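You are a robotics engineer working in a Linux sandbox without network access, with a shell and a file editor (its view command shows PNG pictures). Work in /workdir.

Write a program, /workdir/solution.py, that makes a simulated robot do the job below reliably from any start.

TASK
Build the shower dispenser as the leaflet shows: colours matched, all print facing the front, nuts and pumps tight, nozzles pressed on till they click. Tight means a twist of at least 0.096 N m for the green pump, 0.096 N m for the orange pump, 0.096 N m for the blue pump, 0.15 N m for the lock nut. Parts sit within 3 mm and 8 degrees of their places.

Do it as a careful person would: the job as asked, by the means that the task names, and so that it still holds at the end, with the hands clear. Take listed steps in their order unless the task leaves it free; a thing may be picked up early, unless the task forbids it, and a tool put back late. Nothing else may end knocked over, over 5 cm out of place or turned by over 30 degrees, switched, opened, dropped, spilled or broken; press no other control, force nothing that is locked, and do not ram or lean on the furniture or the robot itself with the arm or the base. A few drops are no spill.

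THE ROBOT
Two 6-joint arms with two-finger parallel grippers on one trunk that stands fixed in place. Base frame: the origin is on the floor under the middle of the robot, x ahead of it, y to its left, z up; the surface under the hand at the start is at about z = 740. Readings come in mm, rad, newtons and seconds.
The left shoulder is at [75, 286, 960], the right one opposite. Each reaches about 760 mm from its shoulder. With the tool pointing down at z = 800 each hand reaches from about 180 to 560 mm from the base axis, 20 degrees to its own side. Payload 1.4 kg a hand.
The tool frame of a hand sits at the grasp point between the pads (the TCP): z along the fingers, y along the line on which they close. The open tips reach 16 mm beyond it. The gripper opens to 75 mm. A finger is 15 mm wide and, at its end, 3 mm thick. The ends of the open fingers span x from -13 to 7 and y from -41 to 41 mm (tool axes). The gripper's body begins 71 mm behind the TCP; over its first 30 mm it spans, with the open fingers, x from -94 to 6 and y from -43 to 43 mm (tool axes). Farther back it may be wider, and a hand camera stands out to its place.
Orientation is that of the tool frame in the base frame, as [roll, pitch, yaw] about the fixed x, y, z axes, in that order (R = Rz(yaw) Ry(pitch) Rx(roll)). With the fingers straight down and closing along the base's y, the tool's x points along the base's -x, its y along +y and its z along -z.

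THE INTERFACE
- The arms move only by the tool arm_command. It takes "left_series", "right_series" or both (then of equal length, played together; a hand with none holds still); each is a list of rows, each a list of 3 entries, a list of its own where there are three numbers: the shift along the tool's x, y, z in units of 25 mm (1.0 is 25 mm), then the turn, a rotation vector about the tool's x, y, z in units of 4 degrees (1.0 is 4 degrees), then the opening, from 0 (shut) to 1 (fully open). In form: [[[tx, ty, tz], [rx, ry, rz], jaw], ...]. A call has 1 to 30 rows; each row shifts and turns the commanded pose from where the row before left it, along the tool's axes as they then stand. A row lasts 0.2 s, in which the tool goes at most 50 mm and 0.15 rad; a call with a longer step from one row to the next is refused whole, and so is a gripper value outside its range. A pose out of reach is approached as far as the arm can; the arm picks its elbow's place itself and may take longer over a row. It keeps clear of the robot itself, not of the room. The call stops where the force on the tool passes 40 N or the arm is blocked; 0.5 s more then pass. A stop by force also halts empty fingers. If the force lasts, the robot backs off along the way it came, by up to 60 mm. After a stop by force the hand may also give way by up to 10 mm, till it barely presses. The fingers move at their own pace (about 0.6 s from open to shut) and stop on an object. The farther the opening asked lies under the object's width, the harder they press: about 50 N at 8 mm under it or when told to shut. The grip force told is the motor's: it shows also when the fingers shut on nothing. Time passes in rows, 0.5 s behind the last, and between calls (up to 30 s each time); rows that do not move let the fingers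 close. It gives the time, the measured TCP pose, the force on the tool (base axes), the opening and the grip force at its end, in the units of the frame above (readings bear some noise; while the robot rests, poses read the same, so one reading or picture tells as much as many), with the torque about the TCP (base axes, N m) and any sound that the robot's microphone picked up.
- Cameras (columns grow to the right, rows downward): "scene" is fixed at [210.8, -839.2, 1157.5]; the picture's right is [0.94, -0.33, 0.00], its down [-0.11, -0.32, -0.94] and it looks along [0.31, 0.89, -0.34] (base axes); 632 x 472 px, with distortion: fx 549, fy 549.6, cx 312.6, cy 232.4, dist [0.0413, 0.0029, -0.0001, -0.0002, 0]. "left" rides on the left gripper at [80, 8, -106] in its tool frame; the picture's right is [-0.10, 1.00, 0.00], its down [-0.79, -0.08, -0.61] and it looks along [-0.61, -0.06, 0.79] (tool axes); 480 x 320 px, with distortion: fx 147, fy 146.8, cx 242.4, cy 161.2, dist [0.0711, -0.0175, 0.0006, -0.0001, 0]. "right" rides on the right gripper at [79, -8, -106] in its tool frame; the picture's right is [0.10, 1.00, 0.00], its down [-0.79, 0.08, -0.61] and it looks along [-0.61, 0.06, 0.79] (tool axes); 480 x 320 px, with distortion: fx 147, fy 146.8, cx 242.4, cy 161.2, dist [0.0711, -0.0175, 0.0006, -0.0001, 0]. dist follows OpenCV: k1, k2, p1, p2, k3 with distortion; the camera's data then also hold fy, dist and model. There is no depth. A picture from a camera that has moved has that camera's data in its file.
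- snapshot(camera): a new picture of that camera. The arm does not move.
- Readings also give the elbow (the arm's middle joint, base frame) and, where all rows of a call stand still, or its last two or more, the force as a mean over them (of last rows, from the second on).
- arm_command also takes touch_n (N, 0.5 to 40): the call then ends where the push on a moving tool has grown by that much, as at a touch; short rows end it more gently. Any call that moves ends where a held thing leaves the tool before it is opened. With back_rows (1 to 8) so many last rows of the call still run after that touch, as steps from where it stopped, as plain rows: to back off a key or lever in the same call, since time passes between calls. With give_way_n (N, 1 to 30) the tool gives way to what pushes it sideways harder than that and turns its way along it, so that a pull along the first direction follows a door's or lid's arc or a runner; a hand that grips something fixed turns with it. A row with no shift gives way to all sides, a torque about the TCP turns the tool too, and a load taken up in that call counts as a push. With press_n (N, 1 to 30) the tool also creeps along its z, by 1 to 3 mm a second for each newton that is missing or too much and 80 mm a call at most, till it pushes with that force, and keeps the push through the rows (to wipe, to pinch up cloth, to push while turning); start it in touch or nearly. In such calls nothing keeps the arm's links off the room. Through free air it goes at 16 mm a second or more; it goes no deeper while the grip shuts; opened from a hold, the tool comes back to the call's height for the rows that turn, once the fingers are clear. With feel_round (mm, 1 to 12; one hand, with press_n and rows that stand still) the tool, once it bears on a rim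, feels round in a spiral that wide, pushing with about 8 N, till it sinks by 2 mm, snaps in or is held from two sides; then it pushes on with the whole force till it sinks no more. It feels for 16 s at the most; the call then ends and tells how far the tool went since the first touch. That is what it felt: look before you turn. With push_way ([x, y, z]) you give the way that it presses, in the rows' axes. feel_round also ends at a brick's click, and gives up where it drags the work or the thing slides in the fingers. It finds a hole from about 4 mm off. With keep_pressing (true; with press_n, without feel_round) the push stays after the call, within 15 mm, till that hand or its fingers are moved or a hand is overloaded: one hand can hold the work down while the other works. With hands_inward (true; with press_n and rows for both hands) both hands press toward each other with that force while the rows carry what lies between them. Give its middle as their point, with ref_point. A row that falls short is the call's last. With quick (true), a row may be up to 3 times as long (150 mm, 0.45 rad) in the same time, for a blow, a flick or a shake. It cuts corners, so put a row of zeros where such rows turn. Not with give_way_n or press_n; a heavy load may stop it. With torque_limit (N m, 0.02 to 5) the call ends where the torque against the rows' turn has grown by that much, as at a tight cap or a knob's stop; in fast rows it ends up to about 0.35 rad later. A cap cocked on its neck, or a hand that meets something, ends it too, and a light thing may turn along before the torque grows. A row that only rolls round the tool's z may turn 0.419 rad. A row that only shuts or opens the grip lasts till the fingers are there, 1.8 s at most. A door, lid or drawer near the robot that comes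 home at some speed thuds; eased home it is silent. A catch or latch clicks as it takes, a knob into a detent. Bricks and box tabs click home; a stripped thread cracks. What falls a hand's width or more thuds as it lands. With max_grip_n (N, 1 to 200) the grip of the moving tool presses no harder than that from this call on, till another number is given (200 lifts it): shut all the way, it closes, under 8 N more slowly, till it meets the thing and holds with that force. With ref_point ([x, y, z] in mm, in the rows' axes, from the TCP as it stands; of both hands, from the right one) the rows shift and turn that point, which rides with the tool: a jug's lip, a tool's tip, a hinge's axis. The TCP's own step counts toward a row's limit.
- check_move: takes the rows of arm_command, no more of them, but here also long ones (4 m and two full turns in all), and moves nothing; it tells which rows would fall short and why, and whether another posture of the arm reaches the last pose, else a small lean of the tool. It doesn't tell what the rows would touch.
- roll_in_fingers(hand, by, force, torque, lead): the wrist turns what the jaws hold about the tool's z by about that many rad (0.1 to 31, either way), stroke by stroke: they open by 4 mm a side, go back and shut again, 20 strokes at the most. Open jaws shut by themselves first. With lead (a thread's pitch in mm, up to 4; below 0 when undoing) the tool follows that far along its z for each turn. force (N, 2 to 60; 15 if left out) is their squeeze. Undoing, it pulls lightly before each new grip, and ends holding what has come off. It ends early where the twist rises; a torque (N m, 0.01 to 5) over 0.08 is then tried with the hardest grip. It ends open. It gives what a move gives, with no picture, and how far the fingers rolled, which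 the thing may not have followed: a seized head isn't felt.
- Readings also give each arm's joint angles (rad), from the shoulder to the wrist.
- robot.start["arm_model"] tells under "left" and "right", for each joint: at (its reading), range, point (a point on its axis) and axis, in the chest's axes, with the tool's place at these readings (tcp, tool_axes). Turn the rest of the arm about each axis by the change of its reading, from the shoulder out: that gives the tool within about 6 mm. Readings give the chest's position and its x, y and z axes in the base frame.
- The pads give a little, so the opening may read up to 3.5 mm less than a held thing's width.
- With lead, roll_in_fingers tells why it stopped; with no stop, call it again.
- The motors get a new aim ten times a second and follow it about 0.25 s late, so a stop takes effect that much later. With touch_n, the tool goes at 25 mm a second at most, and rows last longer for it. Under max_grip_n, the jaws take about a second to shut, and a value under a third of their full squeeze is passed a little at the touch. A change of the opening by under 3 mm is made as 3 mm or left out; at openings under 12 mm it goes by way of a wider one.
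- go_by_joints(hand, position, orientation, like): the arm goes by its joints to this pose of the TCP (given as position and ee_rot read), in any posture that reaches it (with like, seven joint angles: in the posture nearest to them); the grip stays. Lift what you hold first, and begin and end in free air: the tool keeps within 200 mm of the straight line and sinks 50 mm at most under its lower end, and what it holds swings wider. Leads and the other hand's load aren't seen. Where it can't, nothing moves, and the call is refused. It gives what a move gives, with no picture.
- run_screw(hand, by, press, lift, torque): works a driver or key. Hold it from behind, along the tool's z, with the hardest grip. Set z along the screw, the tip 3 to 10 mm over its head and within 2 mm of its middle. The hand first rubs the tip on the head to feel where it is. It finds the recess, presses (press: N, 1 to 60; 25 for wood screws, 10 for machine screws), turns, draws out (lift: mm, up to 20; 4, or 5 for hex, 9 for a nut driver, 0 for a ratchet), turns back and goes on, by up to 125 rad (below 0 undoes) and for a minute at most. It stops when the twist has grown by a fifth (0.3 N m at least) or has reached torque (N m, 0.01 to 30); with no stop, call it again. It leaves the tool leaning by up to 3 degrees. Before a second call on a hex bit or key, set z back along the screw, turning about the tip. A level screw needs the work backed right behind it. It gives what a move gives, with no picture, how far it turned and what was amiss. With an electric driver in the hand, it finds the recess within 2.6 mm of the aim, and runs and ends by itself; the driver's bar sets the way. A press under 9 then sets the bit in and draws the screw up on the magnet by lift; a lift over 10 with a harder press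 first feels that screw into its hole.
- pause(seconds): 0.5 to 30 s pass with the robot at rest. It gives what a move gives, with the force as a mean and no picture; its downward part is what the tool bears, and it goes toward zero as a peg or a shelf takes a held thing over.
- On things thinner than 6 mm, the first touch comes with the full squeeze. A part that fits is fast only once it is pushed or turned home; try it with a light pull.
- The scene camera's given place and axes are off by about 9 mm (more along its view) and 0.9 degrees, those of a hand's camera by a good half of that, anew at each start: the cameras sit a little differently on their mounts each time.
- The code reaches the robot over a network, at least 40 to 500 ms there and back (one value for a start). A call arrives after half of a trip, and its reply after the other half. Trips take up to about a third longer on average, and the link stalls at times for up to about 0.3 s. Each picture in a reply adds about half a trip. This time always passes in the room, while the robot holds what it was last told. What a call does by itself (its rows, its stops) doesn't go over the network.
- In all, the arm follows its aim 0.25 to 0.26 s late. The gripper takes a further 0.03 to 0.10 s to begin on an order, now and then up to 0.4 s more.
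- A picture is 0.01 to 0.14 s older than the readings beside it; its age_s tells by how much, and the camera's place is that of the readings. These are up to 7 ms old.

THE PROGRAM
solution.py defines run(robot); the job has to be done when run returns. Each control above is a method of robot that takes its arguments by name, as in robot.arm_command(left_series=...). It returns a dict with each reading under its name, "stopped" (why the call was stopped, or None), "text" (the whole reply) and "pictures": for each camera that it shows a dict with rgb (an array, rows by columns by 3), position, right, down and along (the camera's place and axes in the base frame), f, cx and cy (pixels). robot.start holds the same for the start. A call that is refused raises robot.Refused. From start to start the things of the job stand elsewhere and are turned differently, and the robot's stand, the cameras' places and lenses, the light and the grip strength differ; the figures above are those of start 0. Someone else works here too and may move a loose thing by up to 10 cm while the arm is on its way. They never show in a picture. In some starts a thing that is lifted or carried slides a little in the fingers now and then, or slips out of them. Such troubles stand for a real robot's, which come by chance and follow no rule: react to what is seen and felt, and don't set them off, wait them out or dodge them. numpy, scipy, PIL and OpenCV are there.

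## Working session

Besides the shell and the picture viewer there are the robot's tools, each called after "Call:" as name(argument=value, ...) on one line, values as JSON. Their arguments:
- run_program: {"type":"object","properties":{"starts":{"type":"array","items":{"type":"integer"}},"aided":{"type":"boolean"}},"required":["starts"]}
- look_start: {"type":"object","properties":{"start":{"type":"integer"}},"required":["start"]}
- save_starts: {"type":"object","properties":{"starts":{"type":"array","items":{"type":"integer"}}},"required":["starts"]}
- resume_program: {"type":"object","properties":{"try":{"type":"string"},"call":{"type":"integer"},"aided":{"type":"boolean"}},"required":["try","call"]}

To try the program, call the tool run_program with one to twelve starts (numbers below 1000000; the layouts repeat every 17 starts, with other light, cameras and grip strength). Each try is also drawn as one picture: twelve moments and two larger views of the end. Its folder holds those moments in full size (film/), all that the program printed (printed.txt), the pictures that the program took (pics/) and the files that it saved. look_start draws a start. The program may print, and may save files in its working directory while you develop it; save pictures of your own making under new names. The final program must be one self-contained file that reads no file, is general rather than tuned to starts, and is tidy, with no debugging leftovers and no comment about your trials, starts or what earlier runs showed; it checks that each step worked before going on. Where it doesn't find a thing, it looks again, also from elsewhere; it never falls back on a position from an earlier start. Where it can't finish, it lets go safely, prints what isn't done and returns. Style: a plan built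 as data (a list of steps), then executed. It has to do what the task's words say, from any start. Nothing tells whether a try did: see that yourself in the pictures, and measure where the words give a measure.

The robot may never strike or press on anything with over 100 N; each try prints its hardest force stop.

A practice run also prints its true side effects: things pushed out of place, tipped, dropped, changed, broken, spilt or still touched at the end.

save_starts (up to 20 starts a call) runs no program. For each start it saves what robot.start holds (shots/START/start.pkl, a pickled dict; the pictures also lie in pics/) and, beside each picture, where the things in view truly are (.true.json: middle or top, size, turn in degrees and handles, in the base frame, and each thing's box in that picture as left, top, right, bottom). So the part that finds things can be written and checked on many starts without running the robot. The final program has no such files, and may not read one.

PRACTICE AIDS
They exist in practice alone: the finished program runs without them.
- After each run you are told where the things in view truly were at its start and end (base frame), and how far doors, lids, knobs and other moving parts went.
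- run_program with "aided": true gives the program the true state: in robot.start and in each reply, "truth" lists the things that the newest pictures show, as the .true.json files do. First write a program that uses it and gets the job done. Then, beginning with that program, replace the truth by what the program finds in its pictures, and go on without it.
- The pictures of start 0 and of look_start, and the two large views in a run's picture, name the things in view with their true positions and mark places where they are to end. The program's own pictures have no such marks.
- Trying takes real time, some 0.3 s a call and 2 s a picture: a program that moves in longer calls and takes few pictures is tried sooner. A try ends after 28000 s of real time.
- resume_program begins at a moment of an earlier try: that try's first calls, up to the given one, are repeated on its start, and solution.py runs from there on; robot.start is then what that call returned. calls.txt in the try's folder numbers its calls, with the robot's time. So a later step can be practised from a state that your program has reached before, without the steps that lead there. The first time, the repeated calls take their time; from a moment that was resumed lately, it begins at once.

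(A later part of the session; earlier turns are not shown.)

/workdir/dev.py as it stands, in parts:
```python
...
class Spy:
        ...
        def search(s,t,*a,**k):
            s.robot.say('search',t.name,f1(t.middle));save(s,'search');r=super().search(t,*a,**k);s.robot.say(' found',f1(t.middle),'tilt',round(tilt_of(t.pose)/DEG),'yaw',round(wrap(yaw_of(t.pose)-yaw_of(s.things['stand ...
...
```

```bash
cd /workdir && cat src/o_screw.py src/p_job.py
```

```text
# ---------------------------------------------------------------- screwing and pressing

Thread = namedtuple("Thread", "width height newtons twist turns")
Winding = namedtuple("Winding", "arm pitch heading arc")
STROKE_GAP, STROKE_PACE = 3.0, 22.0     # mm on each side, and degrees for each row
IDLE_TWIST = 0.08                       # N m that the wrist's own friction may show
TIP = np.array([6.0, 0, 16])            # the lowest edge of the shut fingers


def pressing(arm, q):
    """The push of one newton downward, leant a little to spare the wrist; and the mm that the arm gives to it."""
    tools, points, _ = chain(arm.root, q)
    pads = apply(tools, PAD)
    lean = unit(pads - points[..., 3, :]) * [1, 1, 0]
    force = lean / np.maximum(norm(lean) / 0.17, 1)[..., None] - Z
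    wrench = np.concatenate([force, 0 * force], -1)
    bent = chain(arm.root, q + load_torques(arm.root, q, wrench, pads) / STIFFNESS)[0]
    return wrench, norm((bent - tools)[..., :3, 3])


def grasps_round(axis, width, headings, pitch):
    return axis @ np.array([grasp.pose for grasp in pinches((0, 0, 0), width, headings, [pitch])])


class Fastener(Slider):
    """Turns nuts and pumps tight, stroke by stroke, and presses nozzles on."""

    def winding(self, axis, width):
        """The arm, lean and first heading that allow the longest clockwise stroke about an axis."""
        space, headings, choices = self.space(), np.arange(0, -360, -7.5), []
        for arm, pitch in itertools.product(self.arms, (0, 10, 20, 30, 40)):
            tools = grasps_round(axis, width, headings, pitch)
            q = arm.joints_for(tools)
            free = (leeway(q) > 0.07) & (leeway(arm.joints_for(shifted(tools, HOVER * Z))) > 0.03)
            free[free] = space.arm_room(arm, q[free], hand_skin(arm.side, round(width + 2 * STROKE_GAP))) >= 1
            runs = np.array([np.argmin(np.r_[np.roll(free, -k), False]) for k in range(len(free))])
            choices.append(Winding(arm, pitch, headings[runs.argmax()], 7.5 * (runs.max() - 1)))
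        best = max(choices, key=lambda choice: choice.arc - 1.5 * choice.pitch + 25 * (choice.arm is self.busy))
        if best.arc < 45:
            raise Trouble("no hand can turn there")
        return best

    def stroke(self, axis, thread, winding, back, arc):
        """Opens, turns back by so much, grips and turns on; the fingers slip before the thread takes harm.

        Gives the twist in N m at the stroke's end."""
        arm, pitch, heading, _ = winding
        returning = np.linspace(back, 0, 2 + int(back / STROKE_PACE))
        turning = np.r_[np.linspace(0, arc - 10, 2 + int(arc / STROKE_PACE)), arc - 3, arc]
        aims, jaws = [arm.aim], []
        for turns, down, jaw in ((returning, 0, (thread.width + 2 * STROKE_GAP) / 75), (turning, 2, 0.0)):
            path = arm.joints_for(grasps_round(axis, thread.width, heading - turns, pitch))
            lead = self.lead(arm, path[1:], push(-down * Z)) + FRICTION * np.tanh(np.diff(path, axis=0) / 0.0005)
            aims += [aims[-1], *(path[1:] + lead)]
            jaws += [jaw] * len(path)
        arm.jaw = 0.0
        self.send(arm, aims[1:], jaws, quick=True, max_grip_n=thread.newtons)
        if abs(arm.opening - thread.width) > 3:
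            raise Trouble("the fingers lost the thing that they were to turn")
        return (STIFFNESS[5] * (arm.q - arm.aim)[5] + arm.wrench[5]) / 2 - IDLE_TWIST

    def screw_down(self, thing, host, seat, thread):
        """Turns a part that sits on its thread until the twist shows twice that it is tight."""
        axis = seat @ frame(thread.height * Z)
        winding = self.winding(host.pose @ axis, thread.width)
        arm = winding.arm
        first = grasps_round(axis, thread.width, [winding.heading], winding.pitch)[0]
        arm.jaw = (thread.width + 2 * TAKING_GAP) / 75
        self.travel(arm, arm.joints_for(shifted(host.pose @ first, HOVER * Z)))
        self.check_work(arm, thing)
        self.come_down(arm, host.pose @ first)
        self.grip(arm, 0, thread.newtons)
        if abs(arm.opening - thread.width) > 3:
            self.map.lose(thing)
            raise Trouble(f"the {thing.name} is not on its thread")
        arc, turned, firm, lower = 0, 0, 0, 0.0
        while firm < 2 and turned < 360 * (thread.turns + 2.5):
            back, arc = arc, 45 if firm else winding.arc
            twist = self.stroke(shifted(host.pose @ axis, -lower * Z), thread, winding, back, arc)
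            lower = np.clip(lower + 0.5 * (arm.pose - host.pose @ first)[2, 3], -5, 6)
            turned, firm = turned + arc, firm + 1 if twist > thread.twist else 0
        self.let_go(arm, thing, host.pose @ seat, SEATED, host)
        if firm < 2:
            raise Trouble(f"the {thing.name} did not come tight")

    def press(self, arm):
        """Presses down, harder and harder as far as the arm's give allows, until it clicks; says whether it did."""
        path, self.clicked = arm.q[None], False
        with contextlib.suppress(Stopped):
            for newtons in (7, 14, 20, 26, 32, 38):
                if not self.clicked and not self.astray:
                    self.follow(arm, path, self.lead(arm, path, newtons * pressing(arm, path)[0]))
        self.relax(arm)
        return self.clicked

    def press_on_top(self, thing):
        """Presses on a part's top with shut fingers, in the posture in which an arm is stiffest."""
        heading, pitch = grid(ALL_ROUND, range(0, 35, 5)).T
        tools = aimed(thing.kind.corners[:, 2].max() * Z, heading, pitch) @ frame(-TIP)
        placed, space, choices = thing.pose @ tools, self.space(thing), []
        for arm in self.arms:
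            q = arm.joints_for(placed)
            costs = pressing(arm, q)[1] + 0.05 * strain(arm, placed, 20, least=0.05)
            costs[space.arm_room(arm, q, hand_skin(arm.side, 0)) < 6] = np.inf
            choices.append((costs.min(), arm, tools[costs.argmin()]))
        cost, arm, tool = min(choices, key=lambda choice: choice[0])
        if not np.isfinite(cost):
            raise Trouble(f"no hand can press on the {thing.name}")
        self.travel(arm, arm.joints_for(shifted(thing.pose @ tool, 20 * Z)))
        self.check_work(arm, thing)
        self.grip(arm, 0, 20)
        self.come_down(arm, shifted(thing.pose @ tool, 6 * Z))
        self.ease(arm, shifted(thing.pose @ tool, -4 * Z))
        clicked = self.press(arm)
        self.glide(arm, shifted(thing.pose @ tool, 18 * Z))
        return clicked


# ---------------------------------------------------------------- the job

# A part goes to one of its seats in its host's frame. On the way down it passes rims at these heights over
# the seat, and stops at its entry, from where it is screwed or pressed home. With peek, it is first held so far
# in front of its seat, where it does not hide the stand. The hand should lean by no more degrees than lean.
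Step = namedtuple("Step", "action part host seats rims entry thread peek lean",
                  defaults=(None, None, (), 0.0, None, 0.0, 60))
NUT_THREAD = Thread(width=21.4, height=4.0, newtons=200, twist=0.15, turns=6.2)
PUMP_THREAD = Thread(width=31.8, height=101.0, newtons=21, twist=0.096, turns=2.0)
TRIES = 10


def seats_at(x, y, z, yaws=(0,)):
    return frame((x, y, z)) @ spun(Z, yaws)


PLAN = [
    [Step("slide_stand", "stand")],
    [Step("set_in", f"{colour} flask", "stand", seats_at(x, ROW, FLOOR), (POCKET_TOP - FLOOR,), lean=42)
     for colour, x in POCKETS.items()],
    [Step("set_in", f"{colour} nameplate", "stand", seats_at(x, SLOT_ROW, FLOOR), (SLOT_TOP - FLOOR,))
     for colour, x in POCKETS.items()],
    [Step("set_in", "bar", "stand", seats_at(0, ROW, POST_TOP, (0, 180)), (STUD_TOP - POST_TOP,), peek=55.0)],
    [Step("screw_on", f"{which} nut", "stand", seats_at(x, ROW, POST_TOP + 6, ALL_ROUND), (11.8,), 7.5, NUT_THREAD)
     for which, x in zip(("first", "second"), POSTS)],
    [Step("screw_on", f"{colour} pump", f"{colour} flask", seats_at(0, 0, 18.6, ALL_ROUND), (111.4, 31.4, 13.4), 6.2, PUMP_THREAD)
     for colour in COLOURS],
    [Step("click_on", f"{colour} nozzle", f"{colour} pump", seats_at(0, 0, 124), (10.0,), 7.3, lean=42)
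     for colour in COLOURS],
]


class Builder(Fastener):
    """Carries out the plan, and tidies up after a step that went wrong."""

    def parts_of(self, step):
        return self.things[step.part], self.things[step.host]

    def sits(self, step, higher=0.0):
        """Whether the map has the step's part in one of its seats, or at most so much higher."""
        thing, host = self.parts_of(step)
        miss = step_between(step.seats, self.place_on(thing, host))
        upright = norm(miss[:, 3:5] if thing.kind.round else miss[:, 3:]) < 8 * DEG
        low = (miss[:, 2] > -3.5) & (miss[:, 2] < 3.5 + higher)
        return thing.parent not in self.arms and (upright & low & (norm(miss[:, :2]) < 4.5)).any()

    def is_placed(self, step, higher=0.0):
        """The same for a part that may be lost and has to be searched first."""
        thing, host = self.parts_of(step)
        if not thing.known:
            self.search(thing, likely=host.pose @ shifted(step.seats[0], np.outer(np.unique([0, step.entry]), Z)))
        if self.sits(step, higher) and thing.parent is None:
            self.map.put(thing, thing.pose, SEATED, host)
        return thing.parent is host

    def confirm(self, step):
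        """Looks whether the part that was just let go sits in its place; in doubt, from several sides."""
        thing = self.things[step.part]
        self.look_at_work(self.busy, thing)
        if not self.fits[thing] or not self.sits(step):
            self.map.lose(thing)
        if not self.is_placed(step):
            raise Trouble(f"the {thing.name} is not in its place")

    def bring(self, step):
        """Fetches the step's part and lowers it past its rims; gives the seat chosen."""
        def goal_cost(arm, tools):
            return 1.5 * REGRASP_COST * (-tools[:, 2, 2] < np.cos(step.lean * DEG))

        thing, host = self.parts_of(step)
        entries = shifted(step.seats, step.entry * Z)
        choice = self.fetch(thing, lambda: host.pose @ entries, goal_cost, oriented=True)
        rims = np.array(step.rims) - step.entry
        self.carry_over(thing, host.pose @ shifted(entries[choice], -step.peek * Y), rims[0] + 20)
        self.check_work(thing.parent, thing)
        for rim in rims:
            (self.slot_in if thing.name.endswith("plate") else self.insert)(thing, host, entries[choice], rim)
        return step.seats[choice]

    def set_in(self, step):
        thing, host = self.parts_of(step)
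        if not self.is_placed(step):
            seat = self.bring(step)
            self.push_home(thing, host, seat)
            self.let_go(thing.parent, thing, host.pose @ seat, SEATED, host)
            self.confirm(step)

    def screw_on(self, step):
        thing, host = self.parts_of(step)
        if not self.is_placed(step, higher=step.entry):
            entry = shifted(self.bring(step), step.entry * Z)
            self.let_go(thing.parent, thing, host.pose @ entry, SEATED, host)
        self.screw_down(thing, host, step.seats[0], step.thread)
        self.look_at_work(self.busy, thing)
        if not self.sits(step):
            raise Trouble(f"the {thing.name} came tight above its seat")

    def click_on(self, step):
        """Presses the part on as it is held, and if that does not make it click, from above."""
        thing, host = self.parts_of(step)
        if not self.is_placed(step, higher=step.entry):
            seat, arm = self.bring(step), thing.parent
            thing.latched = self.press(arm)
            if not thing.latched:
                self.look_at_work(arm, thing)
                if not self.is_over(thing, host, seat, step.entry + 1):
                    raise Trouble(f"the {thing.name} is not on its stem")
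            self.let_go(arm, thing, host.pose @ shifted(seat, 3 * (not thing.latched) * Z), SEATED, host)
        thing.latched = thing.latched or self.press_on_top(thing)
        if not thing.latched:
            self.map.lose(thing)
            raise Trouble(f"the {thing.name} did not click")

    def attempt(self, step, afresh):
        """Gets the hands clear and tries a step; afresh, it does not go on with a part that is held already."""
        self.get_clear()
        if not self.things["stand"].known:
            self.search(self.things["stand"])
        self.empty_hands(but=None if afresh else self.things[step.part])
        getattr(self, step.action)(step)

    def carry_out(self, plan):
        """Does the stages in their order, and the steps of a stage in any; gives the steps not done."""
        left = [step for stage in plan for step in stage]
        for stage in plan:
            queue = [(step, 0) for step in stage]
            while queue:
                step, failures = queue.pop(0)
                try:
                    self.attempt(step, afresh=failures % 2 == 0)
                    left = [other for other in left if other is not step]
                except Trouble as trouble:
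                    failures += 1
                    print(f"{step.part}, attempt {failures}: {trouble}")
                    if failures == TRIES:
                        return left
                    if isinstance(trouble, NoGrasp) and self.things[step.part].parent is None:
                        self.map.lose(self.things[step.part])
                    queue.insert(0 if failures % 3 else len(queue), (step, failures))
        return left

    def withdraw(self):
        """Sets down what is still held, and takes the hands away."""
        for action in (self.get_clear, self.empty_hands, self.get_clear, lambda: self.travel(self.busy, self.busy.resting)):
            with contextlib.suppress(Trouble):
                action()


def run(robot):
    builder = Builder(robot)
    with contextlib.suppress(Trouble):
        builder.survey()
    left = builder.carry_out(PLAN)
    builder.withdraw()
    print("Not done: " + ", ".join(step.part for step in left) if left else "The dispenser is built.")
```

```bash
cd /workdir && cat src/k_find.py; for r in runs/029*; do echo $r; grep TROUBLE $r/log.txt | sed -e 's/the commanded pose.*one//' -e "s/'attempt', //" -e "s/'//g"| cut -c1-190; done
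```

```text
# ---------------------------------------------------------------- finding things

# Place of the tool, heading, pitch and roll, for the left arm; the right arm's are mirrored.
SURVEY = [((275, 330, 975), 0, -8, 0), ((340, 390, 965), 15, 0, 75), ((420, 310, 975), 5, 18, 0),
          ((345, 250, 960), -5, 0, -75), ((405, 70, 975), -25, 18, 0), ((290, 90, 980), -15, -8, 0),
          ((350, 140, 960), -25, 0, 65)]
SECOND_SURVEY = [((380, 60, 960), -30, 5, -60), ((470, 200, 965), -10, 25, 70), ((330, 440, 965), 20, 0, -70),
                 ((450, 430, 975), 25, 25, 0), ((300, 220, 950), -15, -15, 40)]
LOOKOUTS = (240, -140, 820, -25, -15, -100), (600, 520, 1000, 25, 50, 100)      # the same, least and most
SEARCH_SPOTS = [(0, 0, 140)] * 5 + [(-90, 0, 240), (0, 120, 240), (90, 0, 240), (0, -120, 240)]     # x, y and radius
MOVED = np.array([2, 2, 0.2, 0.005, 0.005, 0.04])


class Finder(Rig):
    """Looks for the things, at the start and whenever one is not where it was."""

    area = np.array([[270, -300], [540, 300]])      # where things may be put aside: two corners

    def views(self, arm, views):
        mirror = np.array([1, arm.side, 1])
        return [arm.joints_for(aimed(place * mirror, heading * arm.side, pitch, roll * arm.side))
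                for place, heading, pitch, roll in views]

    def survey(self):
        """Looks at the table from many sides with both hands, and finds all things."""
        for arm in self.arms:
            self.drive(arm, [arm.resting])
        pictures, things, fits = [], self.things, defaultdict(list)
        flasks = [things[f"{colour} flask"] for colour in COLOURS]
        for views in (SURVEY, SECOND_SURVEY):
            for arm in self.arms:
                for q in self.views(arm, views):
                    with contextlib.suppress(Trouble):
                        self.travel(arm, q)
                    self.look(arm)
                    pictures.append(self.picture)
                    for thing in (things["stand"], things["bar"], *flasks):
                        if not thing.known:
                            self.map.find(thing, [self.picture], least=0.42, usual=True)
                        elif self.fits[thing] is not None:
                            fits[thing].append(self.fits[thing])
            for thing in fits:
                if np.mean(fits[thing]) < 0.3:
                    self.map.lose(thing)
            fits.clear()
            for usual, thing in itertools.product((True, False), [things["leaflet"], things["rack"], *flasks, things["holder"], *things.values()]):
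                if not thing.known and thing.kind.marks:
                    self.map.find(thing, pictures, least=0.16 if thing is things["holder"] else 0.25, usual=usual)
            if things["bar"].known:
                self.map.put(things["cradle"], shifted(things["bar"].pose, -10 * Z), RESTING / 10)
            if all(thing.known for thing in things.values()):
                break
        places = np.array([thing.middle[:2] for thing in self.map.known()]).reshape(-1, 2)
        self.area = np.array([places.min(0, initial=300), places.max(0, initial=0)])
        for name in ("first nut", "second nut"):
            things[name].votes[0] += 1      # laid out for the job, they stand the right way up unless seen otherwise

    def postures(self):
        """For each arm, many postures to look from."""
        found = {}
        for arm in self.arms:
            x, y, z, heading, pitch, roll = self.map.random.uniform(*LOOKOUTS, (12000, 6)).T
            outward = np.arctan2(y * arm.side - arm.root[1], x - arm.root[0]) / DEG
            q = arm.joints_for(aimed(np.c_[x, y * arm.side, z], outward + heading, pitch, roll))
            found[arm] = q[leeway(q) > 0.15]
        return found

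    def lookouts(self, arm, target, normal, earlier):
        """Cost, arm, posture and eye of the best free views of a point: near, against its normal, and new."""
        q = self.postures[arm]
        tools, cameras = arm.tool_at(q), arm.camera_at(q)
        x, y, z = apply(inverse(cameras), target).T
        to_eye = cameras[:, :3, 3] - target
        facing = np.ones(len(q)) if normal is None else unit(to_eye) @ normal
        costs = norm(to_eye) / 100 + 2 * (1 - facing) + 0.3 * norm(q - arm.q) + (arm is not self.busy)
        for picture in earlier:
            costs += 3 * np.exp((unit(to_eye) @ unit(picture.pose[:3, 3] - target) - 1) / 0.15)
        good = (np.abs(x) < 0.9 * z) & (np.abs(y + 0.45 * z) < 0.3 * z) & (facing > 0.45) & (norm(to_eye) > 120)
        if not all(thing.known for thing in self.things.values() if thing.kind.grasps):
            good &= np.minimum(tools[:, 2, 3], cameras[:, 2, 3]) > TABLE + 165
        best = np.flatnonzero(good)[np.argsort(costs[good])][:250]
        best = best[self.space().arm_room(arm, q[best], self.skin(arm)) >= 16][:60]
        return [(costs[k], arm, q[k], cameras[k, :3, 3]) for k in best]

    def go_to_view(self, points, normal=None, earlier=(), within=None):
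        """Takes an empty hand to where its camera shows these points; says whether there is such a place."""
        choices = [choice for arm in self.arms if not self.held(arm) for choice in self.lookouts(arm, points.mean(0), normal, earlier)]
        choices = (choice for choice in sorted(choices, key=lambda choice: choice[0]) if self.map.in_sight(choice[3], points, within).mean() > 0.7)
        for _, arm, q, _ in itertools.islice(choices, 3):
            with contextlib.suppress(Trouble):
                self.travel(arm, q)
                return True
        return False

    def inspect(self, thing):
        """Looks at those sides of a thing that may bear its sign, until it is sure which one does."""
        sign = thing.kind.sign
        for pose in (thing.pose @ sign.twins)[thing.votes[0] - thing.votes <= SURE]:
            if not thing.sure and self.go_to_view(apply(pose, sign.inner[::3]), pose[:3, :3] @ sign.normal):
                self.is_there(self.busy, thing)

    def add_view(self, point, pictures, within=None):
        """Adds a picture of a point from a new side; says whether there was one to be had."""
        if found := self.go_to_view(point[None], earlier=pictures, within=within):
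            self.look(self.busy)
            pictures.append(self.picture)
        return found

    def holds_up(self, thing, likely):
        """Looks closely from several sides at a thing that was just found, and finds it once more in these views."""
        pictures, guess = [], thing.pose
        for _ in range(3):
            self.add_view(apply(thing.pose, thing.kind.marks[0].centre), pictures, within=thing)
        return len(pictures) < 2 or self.map.find(thing, pictures, least=0.28, radius=25, likely=[guess, *likely])

    def search(self, thing, pictures=(), likely=()):
        """Finds a thing anew: round its last place first, then farther and farther from it."""
        pictures, last = list(pictures), thing.middle
        if pictures and self.map.find(thing, pictures, least=0.42, radius=120) and self.holds_up(thing, likely):
            return
        self.map.lose(thing)
        space = self.space()
        for x, y, radius in SEARCH_SPOTS:
            spot = last + [x, y, 0]
            spot[2] = max(space.maps[2][space.cells(spot)], TABLE) + 10
            thing.local = shifted(thing.local, last - thing.middle)
            if self.add_view(spot, pictures) and len(pictures) > 2:
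                if self.map.find(thing, pictures, least=0.28, radius=radius, likely=likely) and self.holds_up(thing, likely):
                    return
        for arm in self.arms:
            if not self.held(arm):
                for q in self.views(arm, SURVEY):
                    self.travel(arm, q)
                    self.look(arm)
                    pictures.append(self.picture)
                if self.map.find(thing, pictures[-len(SURVEY):], least=0.25) and self.holds_up(thing, likely):
                    return
        raise Trouble(f"the {thing.name} was not found")

    def is_there(self, arm, thing):
        """Looks whether a loose thing still is about where it was, and finds it anew if not."""
        self.map.loosen(thing, MOVED)
        if self.look(arm, thing):
            return True
        self.map.loosen(thing, LOOSE * [1, 1, 0.2, 0.3, 0.3, 1])
        if self.map.take_in(self.picture, thing)[thing]:
            return True
        self.search(thing, [self.picture])
        return False
runs/029_start1037
[100|229] TROUBLE green flask the fingers did not get round the green flask [set_in, bring, fetch, take, take, close_on]
[117|275] TROUBLE green flask the fingers did not get round the green flask [set_in, bring, fetch, take, take, close_on]
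[228|513] TROUBLE orange nameplate the orange nameplate slipped out of the fingers [set_in, bring, fetch, take, take, glide, drag_along, follow, send, call]
[334|751] TROUBLE blue nameplate the blue nameplate did not go in [set_in, bring, slot_in, slot_in]
[364|822] TROUBLE blue nameplate the arm was stopped: stopped in row 6 (left hand): the force on the tool passed its limit at 40 N (the readings are from after the stop);  [set_in, bring, sl
runs/029_start1039
[367|858] TROUBLE second nut the arm was stopped: stopped in row 11 (right hand): the held thing left the tool;  [screw_on, screw_down, stroke, stroke, send, call]
[376|874] TROUBLE second nut the arm was stopped: stopped in row 10 (right hand): the held thing left the tool;  [screw_on, screw_down, stroke, stroke, send, call]
runs/029_start1041
[55|130] TROUBLE green flask the stand is not where it was [set_in, bring, check_work]
[243|500] TROUBLE blue nameplate the blue nameplate did not go in [set_in, bring, slot_in, slot_in]
[298|613] TROUBLE blue nameplate the blue nameplate did not go in [set_in, bring, slot_in, slot_in]
[311|633] TROUBLE blue nameplate the fingers did not close on the blue nameplate [set_in, bring, fetch, take, take, close_on]
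runs/029_start1043
[264|559] TROUBLE orange nameplate the orange nameplate did not go in [set_in, bring, slot_in, slot_in]
[331|705] TROUBLE blue nameplate the blue nameplate did not go all the way down [set_in, push_home]
[365|788] TROUBLE blue nameplate the blue nameplate did not go in [set_in, bring, slot_in, slot_in]
[417|899] TROUBLE blue nameplate the blue nameplate did not go all the way down [set_in, push_home]
[431|928] TROUBLE blue nameplate the fingers did not close on the blue nameplate [set_in, bring, fetch, take, take, close_on]
[581|1279] TROUBLE first nut the first nut did not go in [screw_on, bring, insert, insert]
[582|1280] TROUBLE first nut no grasp takes the first nut to its place [screw_on, bring, fetch, next_carry]
runs/029_start1044
[313|736] TROUBLE second nut the second nut has swung in the fingers [screw_on, bring, insert, insert, feel_in, feel_in, line_up, correct]
[336|780] TROUBLE second nut the second nut is not on its thread [screw_on, screw_down]
[358|833] TROUBLE second nut no grasp takes the second nut to its place [screw_on, bring, fetch, next_carry]
[371|866] TROUBLE second nut no grasp takes the second nut to its place [screw_on, bring, fetch, next_carry]
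[383|901] TROUBLE second nut no grasp takes the second nut to its place [screw_on, bring, fetch, next_carry]
[395|936] TROUBLE second nut no grasp takes the second nut to its place [screw_on, bring, fetch, next_carry]
[407|971] TROUBLE second nut no grasp takes the second nut to its place [screw_on, bring, fetch, next_carry]
runs/029_start1045
[255|523] TROUBLE orange nameplate the fingers did not close on the orange nameplate [set_in, bring, fetch, take, take, close_on]
[337|708] TROUBLE blue nameplate the blue nameplate did not go in [set_in, bring, slot_in, slot_in]
[459|1042] TROUBLE second nut the arm was stopped: stopped in row 16 (right hand): the held thing left the tool;  [screw_on, screw_down, stroke, stroke, send, call]
[470|1065] TROUBLE second nut the arm was stopped: stopped in row 14 (right hand): the held thing left the tool;  [screw_on, screw_down, stroke, stroke, send, call]
[691|1543] TROUBLE green nozzle the green nozzle did not click [click_on]
[738|1655] TROUBLE green nozzle the green nozzle did not click [click_on]
runs/029_start1046
[153|349] TROUBLE blue flask the blue flask has swung in the fingers [set_in, bring, insert, insert, feel_in, feel_in, line_up, correct]
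[156|357] TROUBLE blue flask the blue flask has swung in the fingers [set_in, bring, fetch, put_aside, set_down, set_down, correct]
[177|393] TROUBLE blue flask the blue flask has swung in the fingers [set_in, bring, insert, insert, feel_in, feel_in, line_up, correct]
[182|405] TROUBLE blue flask the blue flask has swung in the fingers [set_in, bring, insert, insert, feel_in, feel_in, line_up, correct]
[314|691] TROUBLE blue nameplate the blue nameplate did not go in [set_in, bring, slot_in, slot_in]
[664|1546] TROUBLE orange nozzle the right arm cannot reach that far [click_on, bring, insert, insert, feel_in, feel_in, line_up, settle, ease, ease, line]
runs/029_start1047
[178|420] TROUBLE blue nameplate the blue nameplate did not go all the way down [set_in, push_home]
[195|460] TROUBLE blue nameplate the blue nameplate did not go all the way down [set_in, push_home]
[208|488] TROUBLE blue nameplate the fingers did not close on the blue nameplate [set_in, bring, fetch, take, take, close_on]
[333|830] TROUBLE first nut the arm was stopped: stopped in row 22 (left hand): the held thing left the tool;  [screw_on, screw_down, stroke, stroke, send, call]
runs/029_start1048
[216|471] TROUBLE orange nameplate the orange nameplate did not go all the way down [set_in, push_home]
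[401|921] TROUBLE second nut the second nut is not on its thread [screw_on, screw_down]
[421|961] TROUBLE second nut the second nut slipped out of the fingers [screw_on, bring, fetch, take, take, glide, drag_along, follow, send, call]
[777|1816] TROUBLE blue nozzle the arm was stopped: stopped in row 1 (right hand): the force on the tool passed its limit at 40 N (the readings are from after the stop);  [click_on, press, p
[782|1822] TROUBLE blue nozzle the right arm cannot reach that far [click_on, bring, insert, insert, settle, ease, ease, line]
runs/029_start1050
[248|532] TROUBLE orange nameplate the orange nameplate did not go all the way down [set_in, push_home]
[716|1557] TROUBLE blue nozzle the blue nozzle is not on its stem [click_on]
[719|1562] TROUBLE blue nozzle the right arm cannot reach that far [click_on, bring, insert, insert, settle, ease, ease, line]
[755|1618] TROUBLE blue nozzle the blue nozzle is not on its stem [click_on]
[776|1667] TROUBLE blue nozzle the fingers did not close on the blue nozzle [click_on, bring, fetch, take, take, close_on]
[797|1716] TROUBLE blue nozzle the fingers did not close on the blue nozzle [click_on, bring, fetch, take, take, close_on]
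[817|1764] TROUBLE blue nozzle the fingers did not close on the blue nozzle [click_on, bring, fetch, take, take, close_on]
runs/029_start1052
[249|587] TROUBLE orange nameplate the fingers did not close on the orange nameplate [set_in, bring, fetch, take, take, close_on]
[331|776] TROUBLE blue nameplate no grasp takes the blue nameplate to its place [set_in, bring, fetch, next_carry]
[360|850] TROUBLE blue nameplate no grasp takes the blue nameplate to its place [set_in, bring, fetch, next_carry]
[387|912] TROUBLE blue nameplate no grasp takes the blue nameplate to its place [set_in, bring, fetch, next_carry]
[418|986] TROUBLE blue nameplate the fingers did not get round the blue nameplate [set_in, bring, fetch, take, take, close_on]
[438|1036] TROUBLE blue nameplate the blue nameplate slipped out of the fingers [set_in, bring, fetch, set_down, set_down, carry_over, travel, drive, drag_along, follow, send, call]
[458|1083] TROUBLE blue nameplate the fingers did not close on the blue nameplate [set_in, bring, fetch, take, take, close_on]
runs/029_start1053
[218|464] TROUBLE orange nameplate the orange nameplate did not go in [set_in, bring, slot_in, slot_in]
[289|602] TROUBLE blue nameplate the blue nameplate did not go all the way down [set_in, push_home]
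[308|646] TROUBLE blue nameplate the blue nameplate did not go all the way down [set_in, push_home]
[367|778] TROUBLE blue nameplate the blue nameplate did not go in [set_in, bring, slot_in, slot_in]
[407|867] TROUBLE blue nameplate the blue nameplate slipped out of the fingers [set_in, bring, slot_in, slot_in, grope, grope, feel, follow, send, call]
[466|1009] TROUBLE bar the bar slipped out of the fingers [set_in, bring, fetch, take, take, glide, drag_along, follow, send, call]
[674|1544] TROUBLE orange pump the arm was stopped: stopped in row 22 (right hand): the held thing left the tool;  [screw_on, screw_down, stroke, stroke, send, call]
```

```bash
cd /workdir && cat lg.py; python3 lg.py 029_start1047 140 250 'ease miss' | cut -c1-170
```

```text
import sys,re,glob
run=sorted(glob.glob(f'/workdir/runs/{sys.argv[1]}*'))[0];lo=int(sys.argv[2]);hi=int(sys.argv[3]);drop=sys.argv[4] if len(sys.argv)>4 else 'ease miss|== state|^ ?grip'
for l in open(run+'/log.txt'):
    m=re.match(r'\[(\d+)\|(\d+)\] (.*)',l)
    if not m: print(l.rstrip()[:200]);continue
    if not lo<=int(m[1])<=hi or re.search(drop,m[3]): continue
    s=m[3].split(' bad')[0].replace('; the commanded pose is now the measured one','')
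    if s.startswith(' look'):
        w=s.split();k=[i for i,x in enumerate(w) if x.startswith('true')]
        s=' '+w[1]+' '+' '.join(x for i,x in enumerate(w[2:],2) if x.startswith(('stand','true','err')) or i+1 in k or i==len(w)-1)
    if s.startswith('!!'): s=s.split(' [')[0] if 'None' not in s else s
    print(m[1],s[:170])
140  grip [0] -> 48.6 53.7
142  l onam:.95 true[-343.4,-40,62]y1t0 err[-1.5,-2.8,0.9]
144  l stand:.77 onam:.88 true[2.6,-35,51]y0t1 err[-0.5,-0,0]
144 slot_in orange nameplate
146  l stand:.81 onam:.74 true[1.6,-36,38]y0t7 err[-0.2,-1.1,-1]
148  l stand:.81 onam:.79 true[0.6,-35,40]y1t8 err[-0.2,-1.1,-1.1]
150  l stand:.82 onam:.83 true[1.6,-34,41]y0t8 err[-0.1,-1.1,-0.9]
151  grope 17 at [3.6,-34.8,11.6] miss [-0.2,-3.8,-0.8] [-0.8,0.4,-0.3]
152  grope 15 at [-0.5,-36.1,8.5] miss [-0.5,-1.3,-1.5] [-0.6,-0.2,-0.1]
155  grip [57.6] -> 57.7 0.1
157  l stand:.84 bfla:.90 true[62.9,8.1,71]y0t0 err[-0.2,0.1,-0.4]
157 == state 157 done orange nameplate
157 STEP blue nameplate
157 take blue nameplate left [401,227.2,743.9] head 0 pitch 45 w 49.2
159  l bnam:.99 true[-268.4,-38.7,18]y1t0 err[-1.2,-0.8,-0.5]
162  grip [0] -> 48.6 53.9
164  l bnam:.96 true[-269.4,-38.7,63]y1t0 err[-1.6,-1.2,0.7]
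166  l stand:.81 bnam:.71 true[63.6,-33.9,53]y0t2 err[0.1,-1.2,-0.5]
166 slot_in blue nameplate
168  l stand:.79 bnam:.78 true[62.6,-34.9,39]y0t8 err[0.4,-1,-0.5]
169  grope 17 at [63.6,-34.6,11.5] miss [-2.1,-3.6,-1] [-0.7,0.5,-0.2]
170  grope 15 at [53,-36,12.3] miss [-9,-1.4,2.3] [-0.4,1.5,0.3]
172  scrub (1.5, 3) miss [2.3,-4.3,9.5] [-0.5,-0.9,-0.2]
173  l stand:.87 bnam:.92 true[57.5,-31,30]y0t4 err[-0.3,-0.1,-0.5]
174  scrub (3, 6) miss [2.2,-4.5,10.3] [-0.7,-1.1,-0.3]
175  l stand:.85 bnam:.89 true[57.5,-31,30]y0t4 err[-0.4,0.2,-0.8]
176  scrub (3, 10) miss [1.6,-3.9,9.2] [-0.5,-1.1,-0.5]
177  l stand:.00 bnam:.89 true[57.5,-31,30]y0t4 err[-0.8,-0.6,-2.2]
178 TROUBLE blue nameplate the blue nameplate did not go all the way down ['attempt', 'set_in', 'push_home']
178 == state 178 trouble
178 STEP blue nameplate
181  l stand:.80 bnam:.88 true[61.6,-33.9,51]y0t6 err[-0.2,-1,-1.5]
181 slot_in blue nameplate
183  l stand:.80 bnam:.71 true[64.7,-37.9,39]y0t9 err[-0.6,-1.1,-1.4]
185  l stand:.80 bnam:.81 true[64.6,-34.9,41]y0t9 err[-0.5,-1.2,-0.8]
186  grope 17 at [62.6,-35,8] miss [-3.2,-4,-4.4] [-1,0.7,-0.3]
187  grope 15 at [52.5,-35.6,11.5] miss [-9.5,-0.6,1.5] [-0.3,1.5,0.5]
189  scrub (1.5, 3) miss [1.7,-3.8,9.1] [-0.6,-1,0]
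190  l stand:.84 bnam:.93 true[56.5,-31,30]y1t5 err[-0.1,-0.5,-0.8]
191  scrub (3, 6) miss [1.7,-4.2,9.3] [-0.6,-0.9,-0.3]
192  l stand:.85 bnam:.95 true[56.5,-31,30]y1t5 err[-0.3,-0.4,-1.1]
193  scrub (3, 10) miss [0.9,-3.5,8.5] [-0.5,-0.9,-0.4]
194  l stand:.00 bnam:.87 true[56.5,-31,30]y0t5 err[-0.9,-1,-2.6]
195 TROUBLE blue nameplate the blue nameplate did not go all the way down ['attempt', 'set_in', 'push_home']
195 == state 195 trouble
195 STEP blue nameplate
196 set_down blue nameplate [465,129.9,740] -120 0
198  l bnam:.92 true[-172.4,24,38]y-27t7 err[-1.9,-1.1,0.1]
201  grip [57.6] -> 57.7 0.0
203  l bnam:.46 true[-165.7,38.1,2]y-28t90 err[-6.6,-11.5,12.6]
203 take blue nameplate left [464.4,128.7,740] head -29 pitch 55 w 49.2
205  l bnam:.48 true[-165.7,38.1,2]y-28t90 err[-7,-12,12.5]
208  grip [0] -> 0.0 41.2
208 TROUBLE blue nameplate the fingers did not close on the blue nameplate ['attempt', 'set_in', 'bring', 'fetch', 'take', 'take', 'close_on']
208 == state 208 trouble
208 STEP blue nameplate
209  grip [9] -> 10.1 0.1
210 search blue nameplate [463.9,129.1,753.9]
210 == state 210 search
212  l 
214  l 
216  l 
218  l 
220  l 
222  l 
222  found [474.9,123.1,741.4] tilt 93 yaw -28 [1.4,0,0,-1.5] true[-165.7,38.1,2]y-28t90 err[-1.7,-0.7,-0.1]
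222 take blue nameplate left [462.7,130,742.1] head -29 pitch 12 w 49.2
224  l bnam:.99 true[-165.7,38.1,2]y-28t90 err[-1.4,-1,0.1]
228  grip [0] -> 48.6 53.6
230  l bnam:.92 true[-166.7,36.1,43]y-28t91 err[-1.5,-0.2,0.1]
230 set_down blue nameplate [330,295.9,741.9] 0 90
232  l bnam:.91 true[-348.1,-114.1,30]y92t88 err[-2.1,-0.5,1.7]
235  grip [57.6] -> 57.7 0.0
237  l bnam:.99 true[-348,-116.1,2]y92t90 err[-2.8,-0.5,0.2]
237 take blue nameplate left [327.1,297.1,742] head 90 pitch 33 w 49.2
239  l bnam:.99 true[-348,-116.1,2]y92t90 err[-1.9,-1.3,0.3]
243  grip [0] -> 48.6 53.8
245  l bnam:.97 true[-349.1,-114.1,47]y91t90 err[-0.4,-1.8,2.1]
247  l stand:.87 bnam:.74 true[62.6,-34.9,54]y0t1 err[-0.2,0.5,-0.4]
247 slot_in blue nameplate
249  l stand:.74 bnam:.72 true[62.7,-36.9,40]y0t8 err[-0.3,-0.7,-0.6]
```

```bash
cd /workdir && cat > sl.py <<'E'
import sys,re,glob
for run in sorted(glob.glob(f'/workdir/runs/{sys.argv[1]}*')):
    if len(sys.argv)>2 and not re.search(sys.argv[2],run): continue
    print(run[-4:]);on=False;last='';out=''
    for l in open(run+'/log.txt'):
        m=re.match(r'\[(\d+)\|(\d+)\] (.*)',l)
        if not m: continue
        s=m[3]
        if s.startswith('take') and 'nameplate' in s: tk=' '.join(s.split()[3:4]+s.split()[5:])
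        if s.startswith('slot_in'): on=True;print(' ',s.split()[1],tk);pend=False
        if not on: continue
        if s.startswith(' look'):
            k=re.search(r'nam:\S+ true(\S+) err(\S+)',s)
            if k:
                last=k[1]+' e'+k[2]
                if pend: out+=' => '+last;pend=False
        if s.startswith(' grope 17'):
            if out: print(out)
            out=f'   {m[1]} {last} g '+s.split()[3];pend=False
        if s.startswith(' grope 15'): out+=' h '+s.split()[3]
        if s.startswith(' scrub (1.5'): pend=True
        if s.startswith('TROUBLE') or 'done' in s:
            print(out,'OK' if 'done' in s else 'FAIL');out='';on=False
E
python3 sl.py 029 '1037|1039|1041|1043|1044|1045'
```

```text
1037
  green left head 0 pitch 50 w 49.2
   217 [-61,-35,39]y0t8 e[0.5,-1.6,-1] g [-59.4,-34.3,11.8] h [-62.2,-35.6,9.7] OK
  orange left head 61 pitch 45 w 49.2
   270 [1,-35,39]y0t8 e[0.4,-0.6,0.3] g [2,-34.8,12.1] h [-5,-33.2,15]
   275 [1,-36,39]y0t8 e[0.9,-1.2,-0.4] g [0.9,-35.8,9.5] h [-4.3,-36.3,14.5]
   282 [1,-34,40]y0t8 e[0.1,-0.8,-0.6] g [1.8,-33.7,12] h [0.2,-35.7,8.5] OK
  blue left head 0 pitch 45 w 49.2
   303 [65,-35,40]y0t8 e[-0.1,-0.3,0.4] g [64,-33.9,12.4] h [57.7,-34.7,14.1]
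   312 [65,-36,42]y0t8 e[0.2,0,0.9] g [69.6,-34.7,17.8]
   320 [62,-35,39]y0t7 e[0.7,0.1,0.2] g [68,-30.3,17.5]
   326 [64,-39,39]y-1t6 e[0.5,-0.1,0.3] g [62.5,-41,8]
   332 [65,-32,40]y-1t7 e[-0.3,-0.7,0.9] g [65.8,-33.7,12.9] h [59.2,-35.2,14.7] FAIL
  blue left head 0 pitch 45 w 49.2
   344 [63,-36,38]y0t7 e[-0,0.5,0.1] g [64.5,-33.7,12.4] h [58.1,-34.3,14.2]
   353 [63,-37,41]y-1t7 e[-0.3,0.7,0] g [68.2,-33.9,18]
   357 [64,-36,37]y-1t7 e[0.1,1.4,0] g [63.3,-34.6,9.3] h [57,-35.3,14.5] FAIL
  blue left head -30 pitch 45 w 49.2
   386 [64,-37,36]y-1t7 e[0.3,1,0.3] g [65.9,-32.3,17.7]
   392 [63,-36,40]y0t7 e[0.7,-0.8,-0] g [65.7,-33.7,12.5] h [57.7,-33.4,14.6]
   397 [64,-35,39]y-1t8 e[-0.2,0.8,0.1] g [68,-30.5,18.5]
   403 [63,-38,40]y-1t7 e[0.3,-0.1,0.1] g [64,-40.6,8.3]
   409 [64,-33,41]y-1t7 e[0,0.5,0.1] g [65,-32.8,12.5] h [62.3,-34.8,6.3] OK
1039
  green left head 0 pitch 50 w 49.2
   192 [-60.3,-34.9,40]y0t8 e[0.4,-0.8,-1] g [-59.5,-35.3,11.2] h [-65.6,-34.6,14]
   199 [-60.3,-35.9,40]y0t8 e[-0.3,-0.9,-0.3] g [-60.2,-34.7,11.1] h [-61.6,-36.9,8.4] OK
  orange left head 1 pitch 45 w 49.2
   222 [2.8,-33.1,41]y-1t9 e[0.5,-1.5,-0.3] g [0.6,-35.3,11] h [0.3,-37.1,9] OK
  blue left head 1 pitch 55 w 49.2
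   244 [61.9,-33.2,40]y0t7 e[0.4,-1.3,-0.2] g [65.2,-34.4,11.4] h [62.5,-36.4,5.8] OK
1041
  green left head -3 pitch 50 w 49.2
   146 [-60.8,-36.1,39]y2t8 e[0.7,0.4,-0.8] g [-59.8,-32.5,12] h [-62.4,-33.6,9.7] OK
  orange left head -59 pitch 45 w 49.2
   182 [1.3,-37,40]y-1t9 e[0.6,0.8,0.3] g [1.6,-32.8,12.1] h [0.7,-33.8,9.6] => [-0.9,-32.1,20]y-1t4 e[0.5,-0.5,0.2] OK
  blue left head -59 pitch 45 w 49.2
   219 [62.3,-34.8,41]y-1t8 e[0.4,1,0.1] g [64.9,-32,12.4] h [58.9,-29.9,15.1]
   226 [62.4,-38.8,39]y-1t8 e[0.9,1.2,-0.7] g [67.4,-33.3,17.5]
   230 [63.3,-34.8,42]y-1t8 e[0.8,0.5,-0.6] g [61.6,-31.8,9.6] h [57.5,-33.8,14.9]
   235 [63.4,-39.8,39]y-1t8 e[0.6,1.4,-0.5] g [62.4,-41.1,8.5]
   241 [62.2,-33.8,41]y-1t9 e[1.1,0.2,-0.5] g [63.8,-31.4,12.3] h [59.6,-31.9,14.9] FAIL
  blue left head -60 pitch 45 w 49.2
   264 [63.4,-37.8,38]y-2t8 e[0.7,1,-0.3] g [63.2,-31.4,11.9] h [60.2,-31.8,15.2]
   273 [63.4,-37.8,41]y-1t8 e[0.6,0.7,-0.1] g [66.5,-32.9,17.8]
   281 [63.2,-32.8,42]y-1t8 e[1.1,0.2,-0.5] g [66.5,-30.8,13.8] h [58.5,-31.5,14.7]
   290 [62.4,-39.8,40]y-2t9 e[0.7,0.5,-0.4] g [69.5,-34.1,17.7]
   296 [62.2,-33.8,39]y-2t8 e[0.9,-0,-0.6] g [64,-31.9,13.8] h [56.8,-31.2,14.7] FAIL
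  blue right head 59 pitch 45 w 49.2
   362 [59.2,-34,40]y-1t8 e[0.9,-1.3,-0.8] g [59.7,-34.7,12.7] h [62.1,-36.3,8.4] OK
1043
  green left head 0 pitch 50 w 49.2
   211 [-61.7,-36.9,40]y0t9 e[0.2,1.3,-0.4] g [-55.7,-31,17.6]
   215 [-60.7,-37.9,40]y-1t8 e[0.3,0.5,0.2] g [-55.4,-33.8,17.6]
   221 [-60.6,-34.9,40]y-1t7 e[-0,0.4,-0.2] g [-59.2,-32.9,11.6] h [-61.6,-34.1,9.8] OK
  orange left head 0 pitch 45 w 49.2
   240 [1.4,-36,39]y1t8 e[-0,-0.6,-0.9] g [2.1,-33.3,10.7] h [-5,-34.7,13.2]
   245 [1.3,-38,40]y0t8 e[0.1,0.2,-1.2] g [5.8,-33.7,16.7]
   251 [0.4,-34,41]y1t8 e[0.5,0.1,-0.1] g [3,-33.4,11.5] h [-4.3,-34,13.6]
   258 [1.4,-37,40]y0t8 e[0.3,-0.4,0.1] g [5.1,-35.1,17.2]
   262 [0.4,-33,41]y0t7 e[0.8,-0.3,-0.7] g [0.8,-33.4,7.3] h [-5.6,-33.1,14.6] FAIL
  orange left head 0 pitch 45 w 49.2
   274 [1.4,-35,40]y0t8 e[0.1,-0.4,0.3] g [3,-33.9,11.8] h [0.7,-35.6,8.9] OK
  blue left head 0 pitch 45 w 49.2
   295 [64.4,-35.1,40]y0t8 e[-0.3,0.4,-0.3] g [63,-33.3,7.7] h [55.1,-33.8,13.8]
   302 [62.3,-38.1,41]y0t8 e[0.7,1.1,-0.3] g [68.1,-34.9,16.8]
   308 [63.4,-35.1,39]y0t7 e[0.2,0.4,-0.2] g [67.8,-30,16.9]
   314 [63.3,-39.1,43]y0t7 e[0.8,0.8,-0.3] g [67.2,-34.4,16.1]
   322 [64.4,-34.1,41]y0t7 e[0.4,0.4,-0.8] g [64.6,-31.2,11.6] h [56.4,-31.7,12.2] => [59.5,-31,29]y-1t7 e[-0.2,1.2,-1.5] FAIL
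  blue left head 0 pitch 45 w 49.2
   339 [64.4,-35.1,40]y0t8 e[-0.2,-0.1,-0.2] g [62.6,-33.6,10] h [55.7,-34.7,13.8]
   348 [63.4,-37.1,41]y0t8 e[-0.3,-0.1,0.7] g [69.6,-33.4,17.9]
   352 [63.4,-34.1,38]y0t8 e[-0.1,-0.1,-0.4] g [62.8,-33.7,7.7] h [59,-33.6,14]
   357 [64.3,-39.1,39]y-1t8 e[0.2,0.3,-0.4] g [61.3,-40.9,7.2]
   363 [62.4,-33.1,40]y-1t8 e[0.2,-0.5,-0.1] g [65.3,-31.7,12.8] h [58.6,-30.9,15.6] FAIL
  blue left head -31 pitch 45 w 49.2
   390 [60.4,-34.1,35]y1t14 e[-0.1,-2,0.8] g [66,-32.6,15.4]
   394 [64.4,-36.1,38]y0t14 e[0.1,-1.5,-0.1] g [67.2,-32.9,17.3]
   398 [63.4,-34.1,41]y0t14 e[0.5,-0.6,-0.2] g [68.2,-30,17.5]
   404 [63.3,-38.1,40]y0t14 e[0.4,0.3,-0.4] g [67.2,-34.3,17.1]
   408 [62.4,-32.1,40]y0t14 e[0.7,-0.6,-0.3] g [63.9,-30.5,12.7] h [57.3,-33.5,12.7] => [62.5,-29.1,30]y1t16 e[-0,-2.1,-0.2] FAIL
  blue right head -60 pitch 33 w 49.2
   477 [60.4,-36.1,38]y0t8 e[0.9,0.3,0.2] g [59.2,-32.6,12.4] h [62.8,-33.8,6.4] OK
1044
  green right head -1 pitch 50 w 49.2
   176 [-64.3,-33.4,40]y0t8 e[0.3,-1.3,-0.8] g [-63.5,-35.2,12] h [-62.8,-37.2,7.6] OK
  orange right head 0 pitch 50 w 49.2
   193 [-1.2,-35.1,40]y1t8 e[-0.5,-1.3,-0.7] g [-3.6,-29.9,17.3]
   199 [-2.1,-37.2,39]y1t7 e[0.2,-0.9,-0.6] g [-3.7,-34.2,11.6] h [-1,-35.5,7.9] OK
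  blue right head 0 pitch 45 w 49.2
   220 [58.9,-35,40]y0t8 e[0.5,-1.6,-1.2] g [59.2,-34,11.6] h [62.2,-35.4,8.6] OK
1045
  green left head 0 pitch 50 w 49.2
   235 [-62.6,-35.9,38]y0t8 e[-0.4,-1.1,-0.5] g [-56.2,-29.3,16.9]
   243 [-58.6,-36,40]y-1t8 e[-0.1,-0.9,-0.5] g [-57.9,-34.9,11.3] h [-61.5,-36.1,5.7] OK
  orange left head 1 pitch 55 w 49.2
   286 [-1.6,-37,36]y-1t8 e[0,0,-0.2] g [1.3,-35.8,7.4] h [0.8,-36,7.9] OK
  blue left head 0 pitch 45 w 49.2
   309 [63.4,-35.1,40]y0t8 e[0.5,-0.4,-0.1] g [63.4,-34.8,11.4] h [58.9,-34.5,13.8]
   314 [63.4,-37.1,40]y-1t8 e[0.5,-0.3,-0.7] g [63.2,-36,7.6] h [56.9,-36.9,13.5]
   321 [62.4,-34.1,41]y-1t8 e[0.8,0.5,-1] g [64.6,-34.1,11.2] h [58.2,-35.3,13.6]
   330 [62.4,-36.1,42]y-1t8 e[0.4,-0.3,-1.1] g [63.2,-35.9,8.7] h [57.5,-36.5,13.6]
   335 [63.4,-34.1,40]y-1t8 e[0.3,0.1,-1] g [64.5,-34.7,11.2] h [58.1,-36.3,13.6] FAIL
  blue left head 0 pitch 45 w 49.2
   347 [61.4,-36.1,40]y-1t7 e[0.3,-0.1,-0.3] g [65.1,-34.7,11] h [61.3,-35.4,7.9] OK
```

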